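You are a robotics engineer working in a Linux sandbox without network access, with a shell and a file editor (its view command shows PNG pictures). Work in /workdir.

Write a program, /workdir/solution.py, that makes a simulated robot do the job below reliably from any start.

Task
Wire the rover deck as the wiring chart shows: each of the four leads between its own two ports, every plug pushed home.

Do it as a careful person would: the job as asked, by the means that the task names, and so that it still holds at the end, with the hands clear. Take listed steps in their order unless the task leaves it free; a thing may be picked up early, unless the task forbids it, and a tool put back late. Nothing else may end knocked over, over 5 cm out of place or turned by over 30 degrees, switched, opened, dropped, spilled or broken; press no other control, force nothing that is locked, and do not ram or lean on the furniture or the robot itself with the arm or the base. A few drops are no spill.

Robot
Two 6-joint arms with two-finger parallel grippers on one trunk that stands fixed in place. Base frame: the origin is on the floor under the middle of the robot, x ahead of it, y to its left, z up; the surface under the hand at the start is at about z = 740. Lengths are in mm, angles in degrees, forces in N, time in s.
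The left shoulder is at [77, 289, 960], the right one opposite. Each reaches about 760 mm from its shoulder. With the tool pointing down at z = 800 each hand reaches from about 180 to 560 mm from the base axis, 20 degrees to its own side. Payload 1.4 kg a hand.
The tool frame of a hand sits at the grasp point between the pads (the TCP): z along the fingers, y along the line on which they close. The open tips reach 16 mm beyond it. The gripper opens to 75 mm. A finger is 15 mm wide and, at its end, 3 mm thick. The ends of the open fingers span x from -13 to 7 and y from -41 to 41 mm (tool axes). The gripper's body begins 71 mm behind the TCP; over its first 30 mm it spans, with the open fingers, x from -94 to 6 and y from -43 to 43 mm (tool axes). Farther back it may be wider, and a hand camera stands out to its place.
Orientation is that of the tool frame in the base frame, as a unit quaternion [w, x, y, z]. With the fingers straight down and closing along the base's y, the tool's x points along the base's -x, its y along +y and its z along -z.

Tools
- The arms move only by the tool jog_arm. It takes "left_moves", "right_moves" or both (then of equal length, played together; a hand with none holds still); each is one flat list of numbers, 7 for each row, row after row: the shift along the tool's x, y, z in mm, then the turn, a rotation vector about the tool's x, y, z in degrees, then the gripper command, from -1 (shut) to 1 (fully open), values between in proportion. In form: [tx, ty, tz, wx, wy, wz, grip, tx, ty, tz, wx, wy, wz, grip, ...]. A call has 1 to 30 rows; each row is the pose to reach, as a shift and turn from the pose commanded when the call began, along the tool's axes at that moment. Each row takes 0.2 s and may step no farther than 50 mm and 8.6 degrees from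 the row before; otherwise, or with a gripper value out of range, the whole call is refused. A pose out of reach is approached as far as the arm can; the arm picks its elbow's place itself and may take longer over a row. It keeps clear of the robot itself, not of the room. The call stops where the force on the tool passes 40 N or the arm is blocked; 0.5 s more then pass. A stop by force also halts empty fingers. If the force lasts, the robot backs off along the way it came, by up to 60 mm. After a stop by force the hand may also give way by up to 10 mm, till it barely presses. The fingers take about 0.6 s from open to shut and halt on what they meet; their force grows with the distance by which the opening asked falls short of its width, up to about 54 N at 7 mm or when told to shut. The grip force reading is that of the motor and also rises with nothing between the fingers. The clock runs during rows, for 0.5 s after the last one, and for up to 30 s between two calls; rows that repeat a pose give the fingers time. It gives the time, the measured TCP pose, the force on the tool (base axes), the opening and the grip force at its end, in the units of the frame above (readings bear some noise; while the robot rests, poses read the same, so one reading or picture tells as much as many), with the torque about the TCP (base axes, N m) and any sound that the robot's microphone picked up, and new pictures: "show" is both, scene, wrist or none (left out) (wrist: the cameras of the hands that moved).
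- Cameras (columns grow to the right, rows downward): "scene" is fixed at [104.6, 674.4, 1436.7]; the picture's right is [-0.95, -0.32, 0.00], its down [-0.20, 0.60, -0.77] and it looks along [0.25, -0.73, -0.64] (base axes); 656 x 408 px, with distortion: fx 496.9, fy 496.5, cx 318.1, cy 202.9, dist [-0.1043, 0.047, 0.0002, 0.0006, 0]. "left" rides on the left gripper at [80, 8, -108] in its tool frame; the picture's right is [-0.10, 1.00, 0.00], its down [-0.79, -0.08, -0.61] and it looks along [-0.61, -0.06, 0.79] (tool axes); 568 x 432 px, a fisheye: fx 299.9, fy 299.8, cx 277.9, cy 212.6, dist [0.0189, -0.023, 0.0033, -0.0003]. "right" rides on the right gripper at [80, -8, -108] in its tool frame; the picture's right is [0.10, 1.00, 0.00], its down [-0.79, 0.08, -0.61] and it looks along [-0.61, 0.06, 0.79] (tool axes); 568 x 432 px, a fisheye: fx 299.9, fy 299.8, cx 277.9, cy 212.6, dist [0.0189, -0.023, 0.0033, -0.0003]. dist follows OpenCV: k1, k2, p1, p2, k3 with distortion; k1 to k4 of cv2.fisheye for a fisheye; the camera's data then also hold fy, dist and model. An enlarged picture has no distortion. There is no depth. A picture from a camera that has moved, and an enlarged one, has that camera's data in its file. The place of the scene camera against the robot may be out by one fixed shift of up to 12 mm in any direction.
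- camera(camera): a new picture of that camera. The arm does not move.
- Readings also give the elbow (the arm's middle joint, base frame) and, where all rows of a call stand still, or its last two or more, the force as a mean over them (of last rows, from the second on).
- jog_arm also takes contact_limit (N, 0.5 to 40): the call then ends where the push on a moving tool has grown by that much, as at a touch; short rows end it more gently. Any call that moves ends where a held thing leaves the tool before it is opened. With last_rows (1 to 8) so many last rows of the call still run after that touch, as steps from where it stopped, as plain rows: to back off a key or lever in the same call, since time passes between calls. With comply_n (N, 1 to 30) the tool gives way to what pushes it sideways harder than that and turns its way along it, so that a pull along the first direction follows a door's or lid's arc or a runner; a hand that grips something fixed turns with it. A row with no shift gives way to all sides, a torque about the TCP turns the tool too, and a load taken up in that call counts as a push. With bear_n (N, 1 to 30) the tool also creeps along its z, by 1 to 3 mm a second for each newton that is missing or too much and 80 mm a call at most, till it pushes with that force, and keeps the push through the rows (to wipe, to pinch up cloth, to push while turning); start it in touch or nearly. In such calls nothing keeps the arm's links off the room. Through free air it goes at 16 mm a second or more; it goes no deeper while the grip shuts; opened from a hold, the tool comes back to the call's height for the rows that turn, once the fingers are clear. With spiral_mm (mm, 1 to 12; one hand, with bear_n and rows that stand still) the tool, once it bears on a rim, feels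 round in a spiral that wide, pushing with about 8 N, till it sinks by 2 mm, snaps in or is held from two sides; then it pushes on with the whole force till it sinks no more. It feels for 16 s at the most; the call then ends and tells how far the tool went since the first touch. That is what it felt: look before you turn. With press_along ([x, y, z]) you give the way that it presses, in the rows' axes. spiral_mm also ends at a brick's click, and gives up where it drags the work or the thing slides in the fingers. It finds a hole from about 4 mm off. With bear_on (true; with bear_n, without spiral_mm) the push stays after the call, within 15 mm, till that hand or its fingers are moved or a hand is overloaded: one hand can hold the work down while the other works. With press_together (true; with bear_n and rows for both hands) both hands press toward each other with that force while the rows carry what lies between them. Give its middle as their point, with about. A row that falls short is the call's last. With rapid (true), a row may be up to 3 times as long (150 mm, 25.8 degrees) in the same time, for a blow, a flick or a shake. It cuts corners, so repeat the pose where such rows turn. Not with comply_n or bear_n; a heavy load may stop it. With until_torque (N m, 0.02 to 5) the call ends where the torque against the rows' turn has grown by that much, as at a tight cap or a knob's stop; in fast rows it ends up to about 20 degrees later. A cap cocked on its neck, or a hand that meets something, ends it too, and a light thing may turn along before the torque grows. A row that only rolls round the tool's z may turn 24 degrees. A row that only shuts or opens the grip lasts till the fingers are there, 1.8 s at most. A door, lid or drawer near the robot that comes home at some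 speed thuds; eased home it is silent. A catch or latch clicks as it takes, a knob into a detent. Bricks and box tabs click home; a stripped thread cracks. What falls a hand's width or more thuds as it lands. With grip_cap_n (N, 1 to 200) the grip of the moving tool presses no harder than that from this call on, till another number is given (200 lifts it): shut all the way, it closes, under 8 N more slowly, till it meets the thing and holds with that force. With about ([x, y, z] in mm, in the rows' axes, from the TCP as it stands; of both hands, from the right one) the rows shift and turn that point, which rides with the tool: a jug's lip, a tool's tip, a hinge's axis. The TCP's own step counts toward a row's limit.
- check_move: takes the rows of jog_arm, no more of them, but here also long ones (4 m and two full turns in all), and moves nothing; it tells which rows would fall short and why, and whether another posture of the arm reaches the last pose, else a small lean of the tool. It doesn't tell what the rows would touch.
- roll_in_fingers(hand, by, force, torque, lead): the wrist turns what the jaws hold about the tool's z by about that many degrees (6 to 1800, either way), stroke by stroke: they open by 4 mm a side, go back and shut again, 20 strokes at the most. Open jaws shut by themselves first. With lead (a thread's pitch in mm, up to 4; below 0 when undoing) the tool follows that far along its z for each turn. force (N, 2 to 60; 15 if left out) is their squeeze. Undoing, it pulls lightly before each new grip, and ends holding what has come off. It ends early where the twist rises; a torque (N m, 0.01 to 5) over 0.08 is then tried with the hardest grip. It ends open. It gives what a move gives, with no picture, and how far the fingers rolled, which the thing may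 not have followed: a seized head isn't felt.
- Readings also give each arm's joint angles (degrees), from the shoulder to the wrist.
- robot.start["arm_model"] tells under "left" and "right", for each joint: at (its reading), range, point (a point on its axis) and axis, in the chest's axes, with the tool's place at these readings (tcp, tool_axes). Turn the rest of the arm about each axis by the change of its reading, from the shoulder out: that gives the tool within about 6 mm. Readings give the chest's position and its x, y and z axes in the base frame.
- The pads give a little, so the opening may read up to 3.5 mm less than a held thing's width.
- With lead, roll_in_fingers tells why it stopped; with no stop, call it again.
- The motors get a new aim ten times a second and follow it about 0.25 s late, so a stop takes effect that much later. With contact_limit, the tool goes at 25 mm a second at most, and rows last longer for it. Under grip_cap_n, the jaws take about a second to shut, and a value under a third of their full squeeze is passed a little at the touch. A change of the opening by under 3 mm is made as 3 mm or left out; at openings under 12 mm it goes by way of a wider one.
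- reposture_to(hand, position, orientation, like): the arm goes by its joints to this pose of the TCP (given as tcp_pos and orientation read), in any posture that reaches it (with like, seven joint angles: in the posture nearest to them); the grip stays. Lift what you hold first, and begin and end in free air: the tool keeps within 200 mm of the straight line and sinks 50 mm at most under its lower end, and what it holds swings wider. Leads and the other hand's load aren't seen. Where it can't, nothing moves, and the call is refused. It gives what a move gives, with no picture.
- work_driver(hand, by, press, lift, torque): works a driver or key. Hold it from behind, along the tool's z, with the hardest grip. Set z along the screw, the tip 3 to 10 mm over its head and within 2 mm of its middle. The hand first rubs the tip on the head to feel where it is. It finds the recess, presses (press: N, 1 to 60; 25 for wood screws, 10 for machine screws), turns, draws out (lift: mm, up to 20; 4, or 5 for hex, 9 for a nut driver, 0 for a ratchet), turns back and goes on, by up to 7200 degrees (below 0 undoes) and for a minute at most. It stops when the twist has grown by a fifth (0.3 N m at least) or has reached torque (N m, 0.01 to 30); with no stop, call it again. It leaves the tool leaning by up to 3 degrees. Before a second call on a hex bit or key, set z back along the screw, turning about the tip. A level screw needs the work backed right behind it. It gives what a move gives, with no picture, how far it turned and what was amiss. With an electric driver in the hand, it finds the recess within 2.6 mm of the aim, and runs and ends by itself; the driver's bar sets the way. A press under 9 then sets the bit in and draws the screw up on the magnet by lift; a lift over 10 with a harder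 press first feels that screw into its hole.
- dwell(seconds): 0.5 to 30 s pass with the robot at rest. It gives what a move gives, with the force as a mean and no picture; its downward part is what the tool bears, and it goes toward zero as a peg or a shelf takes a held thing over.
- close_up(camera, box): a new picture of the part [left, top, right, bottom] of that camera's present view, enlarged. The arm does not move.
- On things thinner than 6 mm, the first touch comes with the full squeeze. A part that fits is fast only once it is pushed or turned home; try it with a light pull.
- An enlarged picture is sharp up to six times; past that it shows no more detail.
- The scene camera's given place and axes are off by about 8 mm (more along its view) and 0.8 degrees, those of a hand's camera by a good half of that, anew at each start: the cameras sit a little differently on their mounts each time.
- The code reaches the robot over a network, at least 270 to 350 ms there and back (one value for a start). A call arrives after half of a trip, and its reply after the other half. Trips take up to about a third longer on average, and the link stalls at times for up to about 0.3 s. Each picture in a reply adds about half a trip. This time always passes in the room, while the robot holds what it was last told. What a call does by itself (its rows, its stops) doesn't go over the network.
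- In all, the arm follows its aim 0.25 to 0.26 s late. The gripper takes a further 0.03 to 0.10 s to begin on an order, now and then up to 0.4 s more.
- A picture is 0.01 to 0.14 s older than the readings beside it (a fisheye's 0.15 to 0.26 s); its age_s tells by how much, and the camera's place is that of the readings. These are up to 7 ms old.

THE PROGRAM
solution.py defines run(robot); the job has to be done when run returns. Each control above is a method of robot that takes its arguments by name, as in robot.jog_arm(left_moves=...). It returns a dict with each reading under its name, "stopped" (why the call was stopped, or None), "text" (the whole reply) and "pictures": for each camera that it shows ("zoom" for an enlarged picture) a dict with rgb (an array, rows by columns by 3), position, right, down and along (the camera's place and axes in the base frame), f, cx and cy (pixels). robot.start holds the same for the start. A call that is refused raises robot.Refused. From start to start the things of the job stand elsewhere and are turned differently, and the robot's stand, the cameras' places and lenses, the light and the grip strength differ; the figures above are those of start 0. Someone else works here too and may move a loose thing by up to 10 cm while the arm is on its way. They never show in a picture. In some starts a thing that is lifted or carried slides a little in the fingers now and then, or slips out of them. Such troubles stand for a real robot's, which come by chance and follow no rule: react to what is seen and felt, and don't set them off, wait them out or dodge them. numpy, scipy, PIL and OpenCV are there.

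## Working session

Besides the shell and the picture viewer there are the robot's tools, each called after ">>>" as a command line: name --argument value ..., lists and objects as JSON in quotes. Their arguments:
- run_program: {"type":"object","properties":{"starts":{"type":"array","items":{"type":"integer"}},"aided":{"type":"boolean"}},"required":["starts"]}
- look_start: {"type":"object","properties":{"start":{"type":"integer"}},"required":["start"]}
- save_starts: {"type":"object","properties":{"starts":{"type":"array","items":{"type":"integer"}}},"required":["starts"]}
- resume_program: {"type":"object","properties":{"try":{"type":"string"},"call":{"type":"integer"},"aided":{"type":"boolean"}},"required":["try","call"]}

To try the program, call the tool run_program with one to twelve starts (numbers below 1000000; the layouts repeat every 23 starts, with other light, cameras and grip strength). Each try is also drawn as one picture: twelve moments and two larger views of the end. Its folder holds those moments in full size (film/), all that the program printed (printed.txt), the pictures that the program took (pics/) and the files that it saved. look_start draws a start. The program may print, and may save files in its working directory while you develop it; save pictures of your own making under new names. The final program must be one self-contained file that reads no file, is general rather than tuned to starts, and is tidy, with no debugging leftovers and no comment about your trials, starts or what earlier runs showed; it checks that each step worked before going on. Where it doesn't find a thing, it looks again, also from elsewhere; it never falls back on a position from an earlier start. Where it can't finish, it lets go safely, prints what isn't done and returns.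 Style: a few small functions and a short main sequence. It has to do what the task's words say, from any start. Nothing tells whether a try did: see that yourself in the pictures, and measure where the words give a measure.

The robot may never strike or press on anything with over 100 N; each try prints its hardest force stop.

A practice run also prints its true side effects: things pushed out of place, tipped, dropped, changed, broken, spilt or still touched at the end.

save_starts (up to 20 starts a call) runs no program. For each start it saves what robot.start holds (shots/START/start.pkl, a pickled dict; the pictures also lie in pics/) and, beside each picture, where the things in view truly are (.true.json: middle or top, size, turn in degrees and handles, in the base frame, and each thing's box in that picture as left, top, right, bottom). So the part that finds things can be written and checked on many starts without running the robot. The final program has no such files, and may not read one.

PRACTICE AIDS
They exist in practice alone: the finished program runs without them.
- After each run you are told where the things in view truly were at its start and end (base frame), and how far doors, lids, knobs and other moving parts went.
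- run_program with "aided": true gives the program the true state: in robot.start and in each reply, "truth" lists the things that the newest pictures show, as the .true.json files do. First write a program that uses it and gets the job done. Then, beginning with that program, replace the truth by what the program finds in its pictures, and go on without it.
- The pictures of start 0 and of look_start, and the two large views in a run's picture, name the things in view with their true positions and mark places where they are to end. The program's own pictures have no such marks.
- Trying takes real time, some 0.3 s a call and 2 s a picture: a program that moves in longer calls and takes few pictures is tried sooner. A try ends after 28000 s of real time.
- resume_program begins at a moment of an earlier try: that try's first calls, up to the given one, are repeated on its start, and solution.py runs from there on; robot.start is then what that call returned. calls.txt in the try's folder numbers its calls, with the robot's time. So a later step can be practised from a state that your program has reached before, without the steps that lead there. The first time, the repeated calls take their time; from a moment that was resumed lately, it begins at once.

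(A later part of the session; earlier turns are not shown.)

View /workdir/v/scenes2.png

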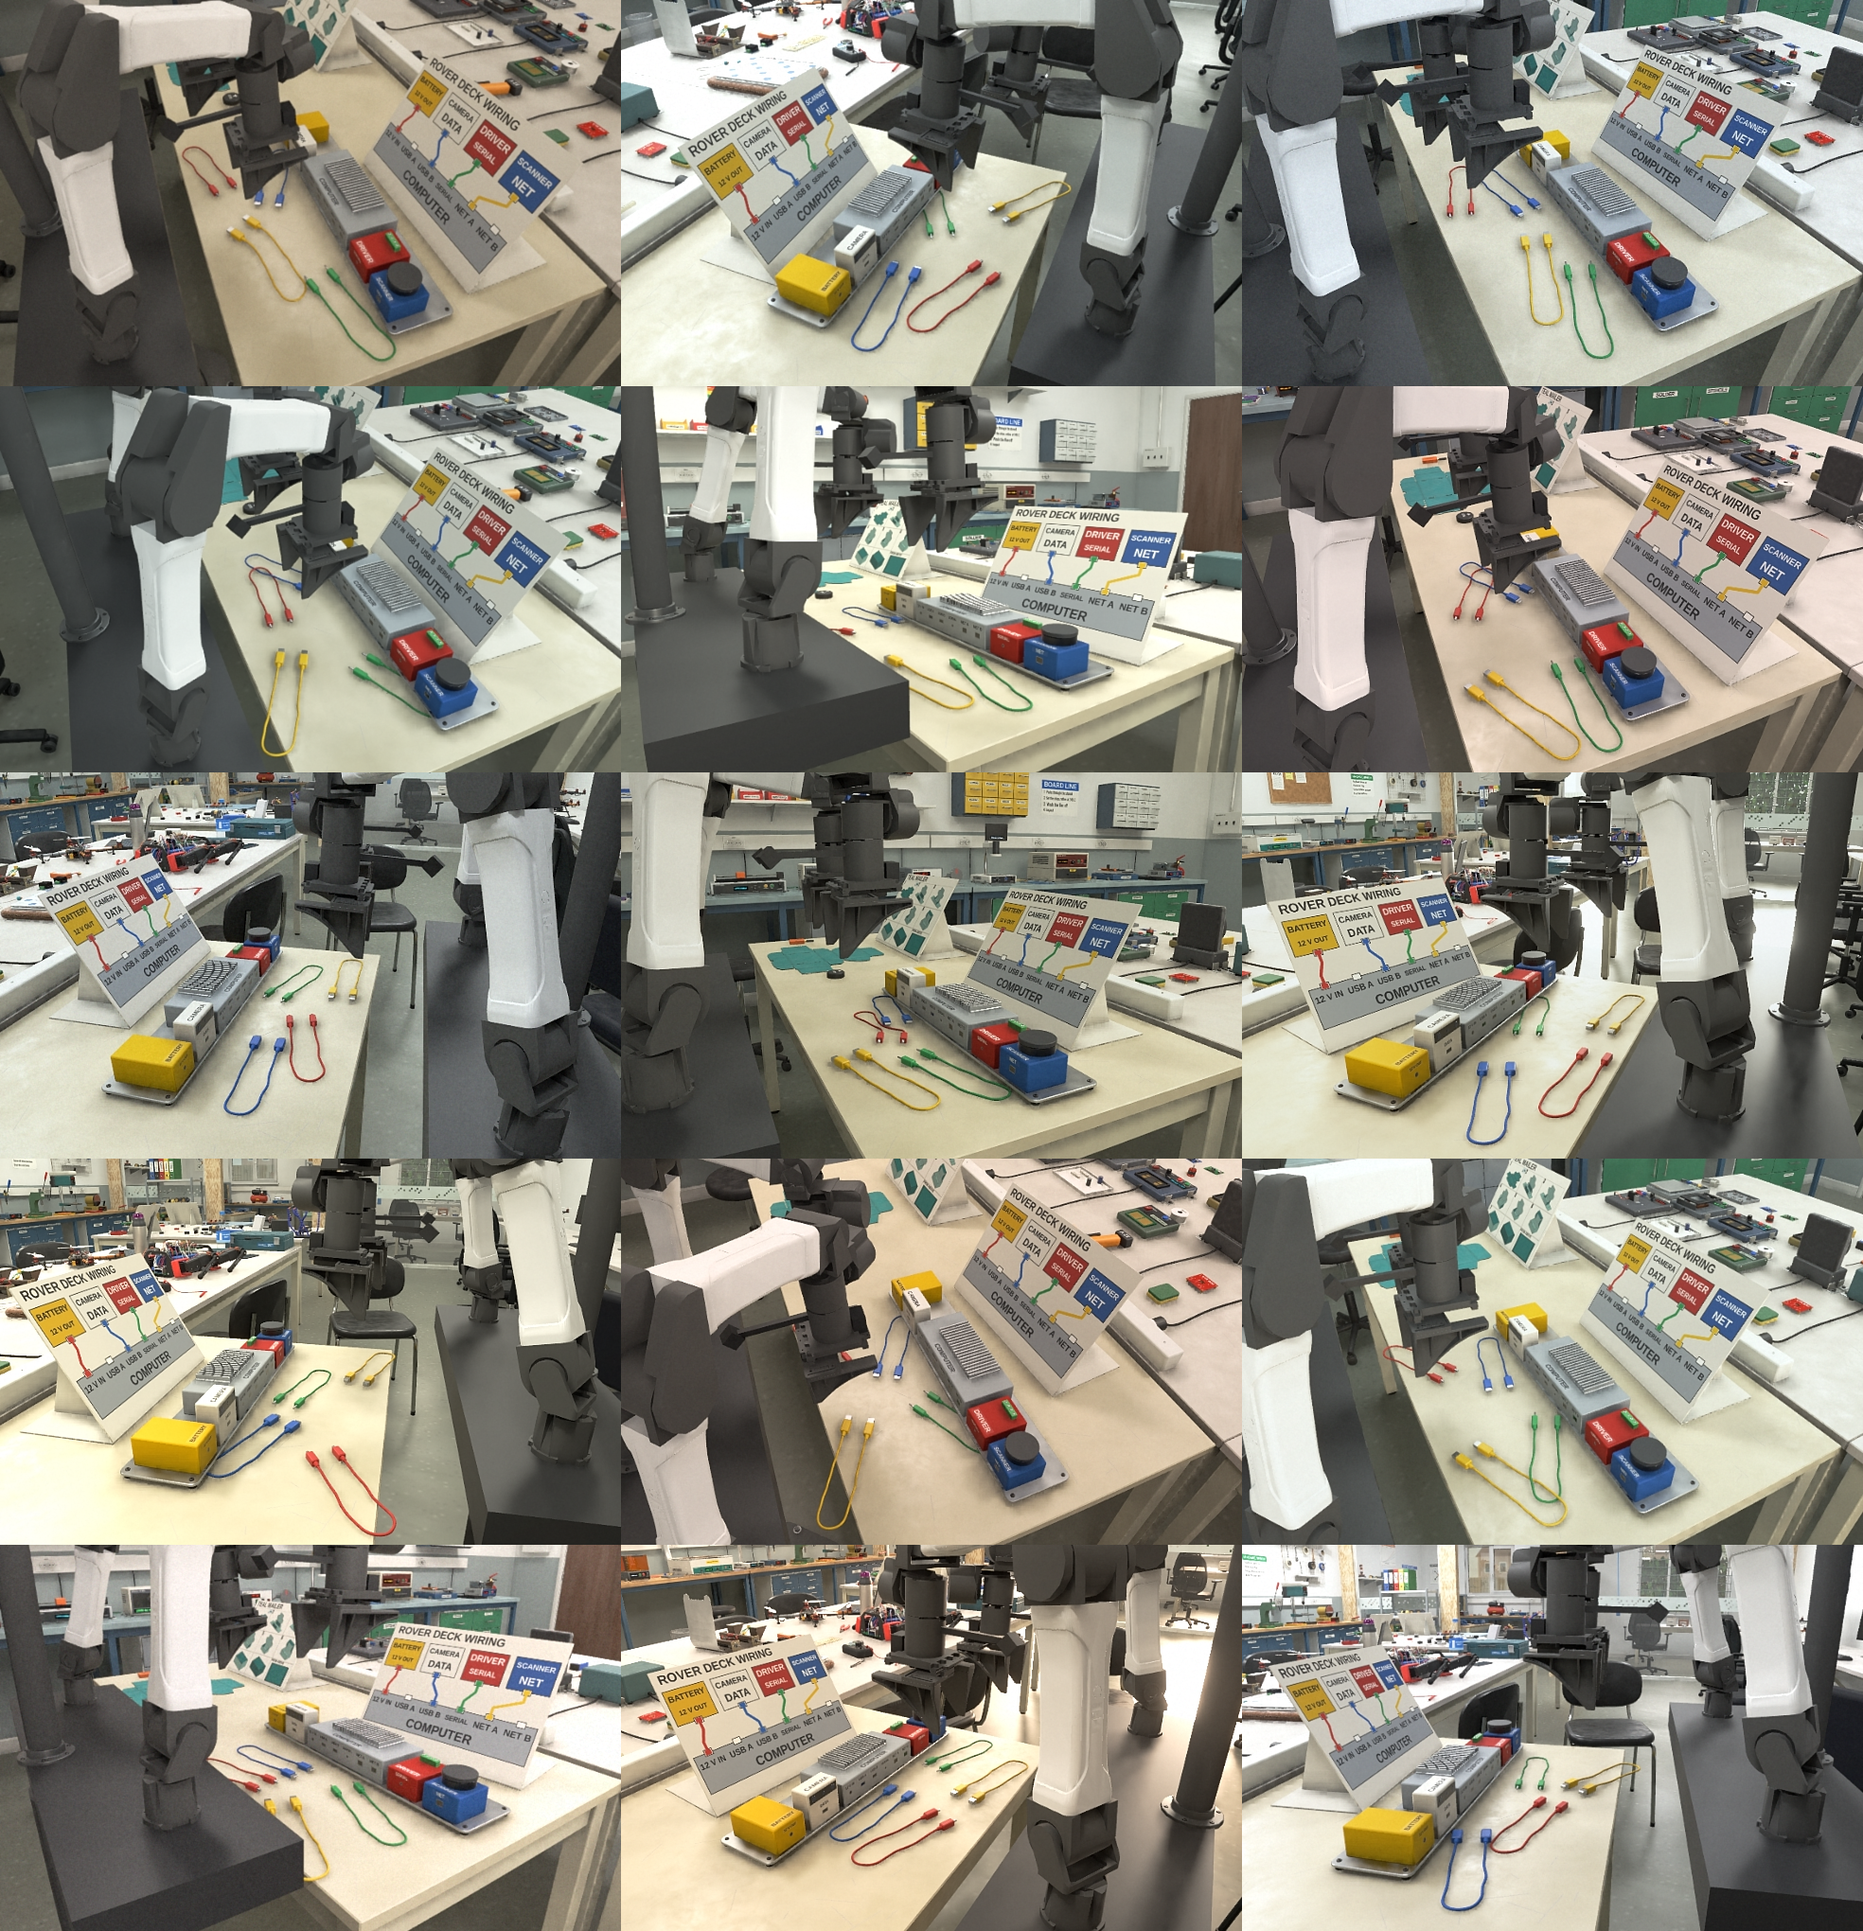

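```bash
cd /workdir; cat > solution.py <<'EOF'
import numpy as np, pickle, os, sys, time
from scipy.spatial.transform import Rotation as Rot
LOG=[]
def quat(q): return Rot.from_quat([q[1],q[2],q[3],q[0]]).as_matrix()
def tool(yaw,pitch):
    return Rot.from_euler('z',yaw,degrees=True).as_matrix()@Rot.from_euler('y',180-pitch,degrees=True).as_matrix()
class Arm:
    def __init__(s,robot,side):
        s.robot=robot; s.side=side; s.r=robot.start
        s.p=np.array(s.r[side+'_tcp_pos']); s.R=quat(s.r[side+'_orientation']); s.grip=1
    def go(s,p,R,grip=None,step=30,hold=1,**kw):
        if grip is not None: s.grip=grip
        d=s.R.T@(np.array(p,float)-s.p); w=Rot.from_matrix(s.R.T@R).as_rotvec(degrees=True)
        n=int(max(1,np.ceil(np.linalg.norm(d)/step),np.ceil(np.linalg.norm(w)/7)))
        rows=[]
        for i in list(range(1,n+1))+[n]*hold: rows+=[*(d*i/n),*(w*i/n),s.grip]
        s.r=s.robot.jog_arm(**{s.side+'_moves':[float(x) for x in rows]},**kw)
        s.p=np.array(p,float); s.R=R
        LOG.append(s.r)
        print(s.side,'cmd',np.round(s.p,1),'got',s.r[s.side+'_tcp_pos'],'rot err',np.round(Rot.from_matrix(quat(s.r[s.side+'_orientation'])@R.T).as_rotvec(degrees=True),2),s.r['stopped'],s.r[s.side+'_contact_force'],s.r[s.side+'_joint angles'],s.r['time'])
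        return s.r
def run(robot):
    print(os.getcwd(), sys.version, dir(robot))
    L=Arm(robot,'left'); R=Arm(robot,'right')
    def zoom(c,b):
        r=robot.close_up(camera=c,box=b); LOG.append(r); return r
    r=zoom('scene',[210,40,370,220]); print(r['text']); print({k:(v if k!='rgb' else v.shape) for k,v in r['pictures']['zoom'].items()})
    r=zoom('left',[190,10,300,100])
    r=zoom('left',[230,120,330,200])
    r=zoom('left',[60,50,160,130])
    r=zoom('left',[170,140,250,200])
    R.go([300,-280,950],tool(0,0))
    r=L.go([420,60,860],tool(0,30),show='both'); print(r['text'])
    r=zoom('left',[100,60,468,300]); print({k:(v if k!='rgb' else v.shape) for k,v in r['pictures']['zoom'].items()})
    for y in (170,60,-50,-160):
        L.go([430,y,810],tool(0,30),show='both')
        zoom('left',[180,100,380,250])
    print(robot.check_move(left_moves=[0,0,0,0,0,100,1]))
    pickle.dump(LOG,open('log.pkl','wb'))
EOF
```

```text
(no output)
```

>>> run_program --starts '[0]' --aided true

```text
start 0: the program ran to its end; ended at 20 s after 17 calls; force stops 0; side effects: none; picture: runs/003_start0/film.png
truly, at the start (base frame, mm): red deck lead middle [283.0, 155.0, 743.0]; red plug middle [250.0, 48.0, 746.0], turned 175.0 degrees; red plug middle [296.0, 44.0, 746.0], turned 175.0 degrees; blue deck lead middle [380.0, 186.0, 743.0]; blue plug middle [393.0, 76.0, 746.0], turned -161.0 degrees; blue plug middle [436.0, 90.0, 746.0], turned -161.0 degrees; green deck lead middle [422.0, -109.0, 743.0]; green plug middle [403.0, 4.0, 746.0], turned -2.0 degrees; green plug middle [449.0, 2.0, 746.0], turned -2.0 degrees; yellow deck lead middle [237.0, -233.0, 742.0]; yellow plug middle [270.0, -115.0, 747.0], turned -26.0 degrees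; yellow plug middle [311.0, -135.0, 747.0], turned -26.0 degrees
truly, at the end (base frame, mm): red deck lead middle [283.0, 155.0, 743.0]; red plug middle [250.0, 48.0, 746.0], turned 175.0 degrees; red plug middle [296.0, 44.0, 746.0], turned 175.0 degrees; blue deck lead middle [380.0, 186.0, 743.0]; blue plug middle [393.0, 76.0, 746.0], turned -161.0 degrees; blue plug middle [436.0, 90.0, 746.0], turned -161.0 degrees; green deck lead middle [422.0, -109.0, 743.0]; green plug middle [403.0, 4.0, 746.0], turned -2.0 degrees; green plug middle [449.0, 2.0, 746.0], turned -2.0 degrees; yellow deck lead middle [237.0, -233.0, 742.0]; yellow plug middle [270.0, -115.0, 747.0], turned -26.0 degrees; yellow plug middle [311.0, -135.0, 747.0], turned -26.0 degrees; wiring chart middle [739.0, -59.0, 873.0], turned -91.0 degrees
rm can't take that pose from this posture; short by 2.0 mm and 98.0 degrees; no clear posture reaches the last pose from here; it does with the tool turned by [-21.0, -17.0, -12.0] degrees about the base axes)", 'left hand would fall short': "row 1 (row 1: the arm can't take that pose from this posture; short by 2.0 mm and 98.0 degrees; no clear posture reaches the last pose from here; it does with the tool turned by [-21.0, -17.0, -12.0] degrees about the base axes)", 'truth': [{'name': 'red deck lead', 'centre': [283.0, 155.0, 743.0], 'corners': [[252.0, 69.0, 746.0], [298.0, 65.0, 746.0], [304.0, 225.0, 742.0], [270.0, 226.0, 742.0]], 'top_z': 746.0}, {'name': 'red plug', 'centre': [250.0, 48.0, 746.0], 'size': [13.0, 13.0, 46.0], 'yaw': 175.0, 'tilt': 90, 'foot_top_z': [740.0, 753.0]}, {'name': 'red plug', 'centre': [296.0, 44.0, 746.0], 'size': [13.0, 13.0, 46.0], 'yaw': 175.0, 'tilt': 90, 'foot_top_z': [740.0, 753.0]}, {'name': 'blue deck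 lead', 'centre': [380.0, 186.0, 743.0], 'corners': [[343.0, 250.0, 742.0], [386.0, 96.0, 746.0], [430.0, 110.0, 746.0], [377.0, 260.0, 742.0]], 'top_z': 746.0}, {'name': 'blue plug', 'centre': [393.0, 76.0, 746.0], 'size': [17.0, 12.0, 46.0], 'yaw': -161.0, 'tilt': 90, 'foot_top_z': [740.0, 752.0]}, {'name': 'blue plug', 'centre': [436.0, 90.0, 746.0], 'size': [17.0, 12.0, 46.0], 'yaw': -161.0, 'tilt': 90, 'foot_top_z': [740.0, 752.0]}, {'name': 'green deck lead', 'centre': [422.0, -109.0, 743.0], 'corners': [[404.0, -179.0, 742.0], [436.0, -185.0, 742.0], [448.0, -21.0, 746.0], [402.0, -20.0, 746.0]], 'top_z': 746.0}, {'name': 'green plug', 'centre': [403.0, 4.0, 746.0], 'size': [12.0, 12.0, 51.0], 'yaw': -2.0, 'tilt': 90, 'foot_top_z': [740.0, 752.0]}, {'name': 'green plug', 'centre': [449.0, 2.0, 746.0], 'size': [12.0, 12.0, 51.0], 'yaw': -2.0, 'tilt': 90, 'foot_top_z': [740.0, 752.0]}, {'name': 'yellow deck lead', 'centre': [237.0, -233.0, 742.0], 'corners': [[185.0, -296.0, 740.0], [218.0, -311.0, 742.0], [301.0, -156.0, 747.0], [259.0, -135.0, 747.0]], 'top_z': 747.0}, {'name': 'yellow plug', 'centre': [270.0, -115.0, 747.0], 'size': [16.0, 14.0, 50.0], 'yaw': -26.0, 'tilt': 90, 'foot_top_z': [740.0, 754.0]}, {'name': 'yellow plug', 'centre': [311.0, -135.0, 747.0], 'size': [16.0, 14.0, 50.0], 'yaw': -26.0, 'tilt': 90, 'foot_top_z': [740.0, 754.0]}, {'name': 'wiring chart', 'centre': [739.0, -59.0, 873.0], 'size': [420.0, 193.0, 265.0], 'yaw': -91.0, 'tilt': 0, 'foot_top_z': [740.0, 1005.0]}], 'pictures': {}}
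```

```bash
cd /workdir; ls -R runs/003_start0; cut -c1-900 runs/003_start0/printed.txt; cat runs/003_start0/calls.txt | cut -c1-200
```

```text
runs/003_start0:
calls.txt
film
film.png
log.pkl
pics
printed.txt
solution.py

runs/003_start0/film:
00_0s.png
01_7s.png
02_7s.png
03_10s.png
04_10s.png
05_13s.png
06_13s.png
07_15s.png
08_15s.png
09_18s.png
10_18s.png
11_20s.png

runs/003_start0/pics:
000_left.json
000_left.png
000_right.json
000_right.png
000_scene.json
000_scene.png
001_zoom.json
001_zoom.png
002_zoom.json
002_zoom.png
003_zoom.json
003_zoom.png
004_zoom.json
004_zoom.png
005_zoom.json
005_zoom.png
007_left.json
007_left.png
007_scene.json
007_scene.png
008_zoom.json
008_zoom.png
009_left.json
009_left.png
009_scene.json
009_scene.png
010_zoom.json
010_zoom.png
011_left.json
011_left.png
011_scene.json
011_scene.png
012_zoom.json
012_zoom.png
013_left.json
013_left.png
013_scene.json
013_scene.png
014_zoom.json
014_zoom.png
015_left.json
015_left.png
015_scene.json
015_scene.png
016_zoom.json
016_zoom.png
/workdir/runs/003_start0 3.13.15 (main, Aug  5 2026, 12:25:43) [GCC 15.3.0] ['Refused', '__class__', '__delattr__', '__dict__', '__dir__', '__doc__', '__eq__', '__firstlineno__', '__format__', '__ge__', '__getattr__', '__getattribute__', '__getstate__', '__gt__', '__hash__', '__init__', '__init_subclass__', '__le__', '__lt__', '__module__', '__ne__', '__new__', '__reduce__', '__reduce_ex__', '__repr__', '__setattr__', '__sizeof__', '__static_attributes__', '__str__', '__subclasshook__', '__weakref__', '_answer', '_n', 'start']
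2.25 times; it has an f, cx and cy of its own
{'position': array([ 104.6,  674.4, 1436.7]), 'right': array([-0.9468, -0.3219,  0.    ]), 'down': array([-0.2044,  0.6012, -0.7725]), 'along': array([ 0.2487, -0.7314, -0.635 ]), 'f': 1118.7, 'cx': 392.5, 'cy': 372.8, 'age_s': 0.03, 'rgb': (412, 656, 3)}
right cmd [ 300. -280.  950.] got [302.4, -277.9, 949.2] rot err [ 0.34  0.69 -0.46] None [2.4, 1.0, 0.7] [4.2, 4.3, 0.0, 107.2, 69.1, 89.7, 4.7] 4.5
left cmd [420.  60. 860.] got [422.2, 60.4, 866.8] rot err [-0.95 -0.13  0.46] None [0.3, -0.1, 0.6] [36.8, 25.1, 0.0, 101.8, 27.7, 107.0, 33.6] 6.8
time: 6.8
left_tcp_pos: [422.2, 60.4, 866.8]
left_orientation: [0.26, -0.006, 0.966, -0.007]
left_contact_force: [0.3, -0.1, 0.6]
left_moment: [-0.02, 0.08, 0.05]
left_grip_width: 75.0
left_grasp_force: 0.0
left_joint angles: [36.8, 25.1, 0.0, 101.8, 27.7, 107.0, 33.6]
left_elbow: [165.9, 221.0, 1199.1]
right_tcp_pos: [302.3, -277.9, 949.1]
right_orientation: [-0.006, 0.005, 1.0, 0.003]
right_contact_force: [2.6, 0.6, 1.8]
right_moment: [0.03, 0.06, -0.02]
right_grip_width: 75.0
right_grasp_force: 0.0
right_joint angles: [4.2, 4.3, 0.0, 107.3, 69.1, 89.7, 4.7]
right_elbow: [99.9, -297.0, 1223.3]
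left joints allow a turn about the tool's z of: [160.0, -80.0]
chest position: [-0.0, 0.2, 960.1]
chest axes: [[1.0, 0.0, 0.0], [0.0, 1.0, 0.0], [0.0, 0.0, 1.0]]
{'position': array([298.5,  68.4, 919.4]), 'right': array([0.0781, 0.9965, 0.0314]), 'down': array([ 0.3746, -0.0585,  0.9254]), 'along': array([ 0.9239, -0.0605, -0.3778]), 'f': 362.2, 'cx': 271.0, 'cy': 339.9, 'age_s': 0.24, 'rgb': (568, 568, 3)}
left cmd [430. 170. 810.] got [427.5, 170.2, 807.2] rot err [0.52 0.93 0.26] None [2.1, -2.1, -1.3] [22.1, 23.3, 0.0, 120.7, 8.9, 101.1, 19.6] 9.8
left cmd [430.  60. 810.] got [430.9, 59.0, 813.4] rot err [-0.72 -0.27 -0.43] None [-1.7, 3.0, 0.1] [36.3, 32.0, 0.0, 105.0, 17.4, 106.7, 32.2] 12.6
left cmd [430. -50. 810.] got [431.9, -51.8, 816.0] rot err [-0.8  -0.13 -0.57] None [-3.8, 3.9, -0.1] [46.9, 47.2, 0.0, 77.2, 33.3, 110.8, 42.4] 15.4
left cmd [ 430. -160.  810.] got [431.8, -148.8, 816.0] rot err [-0.94 -0.13 -0.49] None [-2.4, 4.0, 0.3] [53.8, 77.1, 0.0, 19.1, 63.9, 113.2, 49.4] 18.0
{'stopped': None, 'text': "left hand would fall short: row 1 (row 1: the arm can't take that pose from this posture; short by 2.0 mm and 98.0 degrees; no clear posture reaches the last pose from here; it does with the tool turned by [-21.0, -17.0, -12.0] degrees about the base axes)", 'left hand would fall short': "row 1 (row 1: the arm can't take that pose from this posture; short by 2.0 mm and 98.0 degrees; no clear posture reaches the last pose from here; it does with the tool turned by [-21.0, -17.0, -12.0] degrees about the base axes)", 'truth': [{'name': 'red deck lead', 'centre': [283.0, 155.0, 743.0], 'corners': [[252.0, 69.0, 746.0], [298.0, 65.0, 746.0], [304.0, 225.0, 742.0], [270.0, 226.0, 742.0]], 'top_z': 746.0}, {'name': 'red plug', 'centre': [250.0, 48.0, 746.0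], 'size': [13.0, 13.0, 46.0], 'yaw': 175.0, 'tilt': 90, 'foot_top_z': [740.0, 753.0]}, {'name': 'red plug', 'cen
1 0.2 s close_up
2 0.7 s close_up
3 1.2 s close_up
4 1.8 s close_up
5 2.3 s close_up
6 4.5 s jog_arm
7 6.8 s jog_arm
8 7.6 s close_up
9 9.8 s jog_arm
10 10.6 s close_up
11 12.6 s jog_arm
12 13.3 s close_up
13 15.4 s jog_arm
14 16.1 s close_up
15 18.0 s jog_arm
16 18.7 s close_up
17 19.3 s check_move
```

View /workdir/runs/003_start0/film.png

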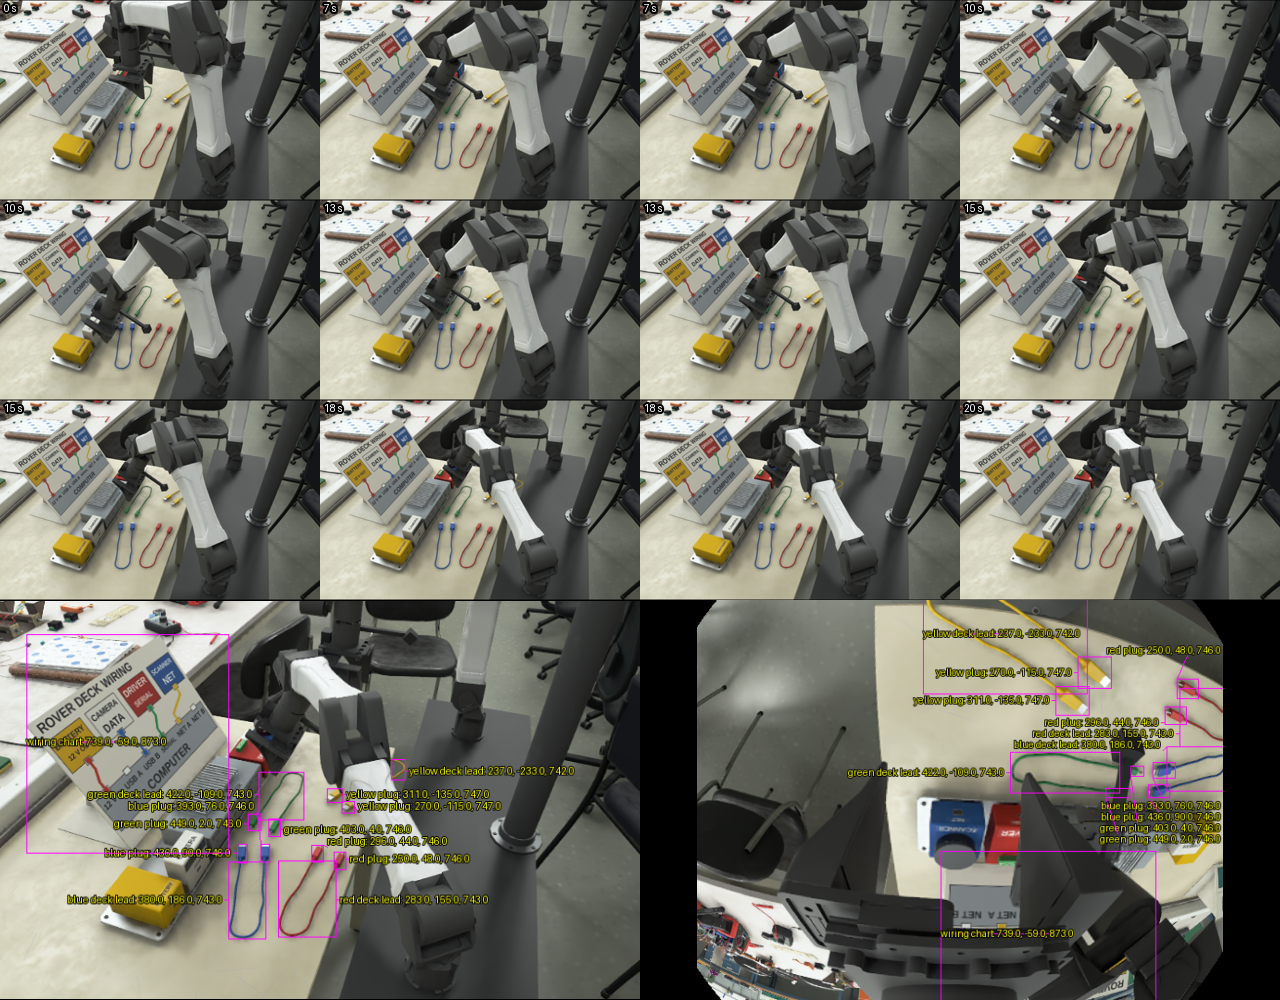

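```bash
cd /workdir; cat > mont.py <<'EOF'
import cv2, numpy as np, sys
def mont(files,out,cols=3,rot=False,scale=1.0):
    ims=[cv2.imread(f) if isinstance(f,str) else f for f in files]
    if rot: ims=[i[::-1,::-1] for i in ims]
    if scale!=1: ims=[cv2.resize(i,None,fx=scale,fy=scale,interpolation=cv2.INTER_AREA if scale<1 else cv2.INTER_CUBIC) for i in ims]
    h=max(i.shape[0] for i in ims); w=max(i.shape[1] for i in ims)
    rows=(len(ims)+cols-1)//cols
    M=np.zeros((rows*h,cols*w,3),np.uint8)
    for k,i in enumerate(ims):
        y,x=k//cols*h,k%cols*w
        M[y:y+i.shape[0],x:x+i.shape[1]]=i
        if isinstance(files[k],str): cv2.putText(M,files[k].split('/')[-1][:-4],(x+4,y+14),0,0.45,(255,0,255),1)
    cv2.imwrite(out,M)
if __name__=='__main__':
    a=sys.argv
    mont(a[5:],a[1],int(a[2]),a[3]=='r',float(a[4]))
EOF
P=runs/003_start0/pics; python3 mont.py v/a.png 3 n 1 $P/00[1-5]_zoom.png $P/011_scene.png; python3 mont.py v/b.png 3 r 1 $P/007_left.png $P/008_zoom.png $P/011_left.png $P/01[0246]_zoom.png; cat $P/002_zoom.json $P/012_zoom.json  $P/011_left.json
```

```text
{"position": [238.3, 108.7, 1083.2], "right": [0.1039, 0.9945, -0.0171], "down": [0.7836, -0.0713, 0.6172], "along": [0.6126, -0.0775, -0.7866], "f": 1273.9, "cx": 456.8, "cy": 1061.5, "age_s": 0.233}{"position": [307.0, 68.7, 865.8], "right": [0.0931, 0.995, 0.0364], "down": [0.3708, -0.0686, 0.9262], "along": [0.924, -0.0726, -0.3753], "f": 782.4, "cx": 277.3, "cy": 393.2, "age_s": 0.238}{"position": [307.0, 68.7, 865.7], "right": [0.0929, 0.995, 0.0365], "down": [0.3709, -0.0686, 0.9261], "along": [0.924, -0.0724, -0.3754], "f": 299.9, "cx": 277.9, "cy": 212.6, "fy": 299.8, "dist": [0.0189, -0.023, 0.0033, -0.0003], "model": "fisheye", "age_s": 0.23}
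```

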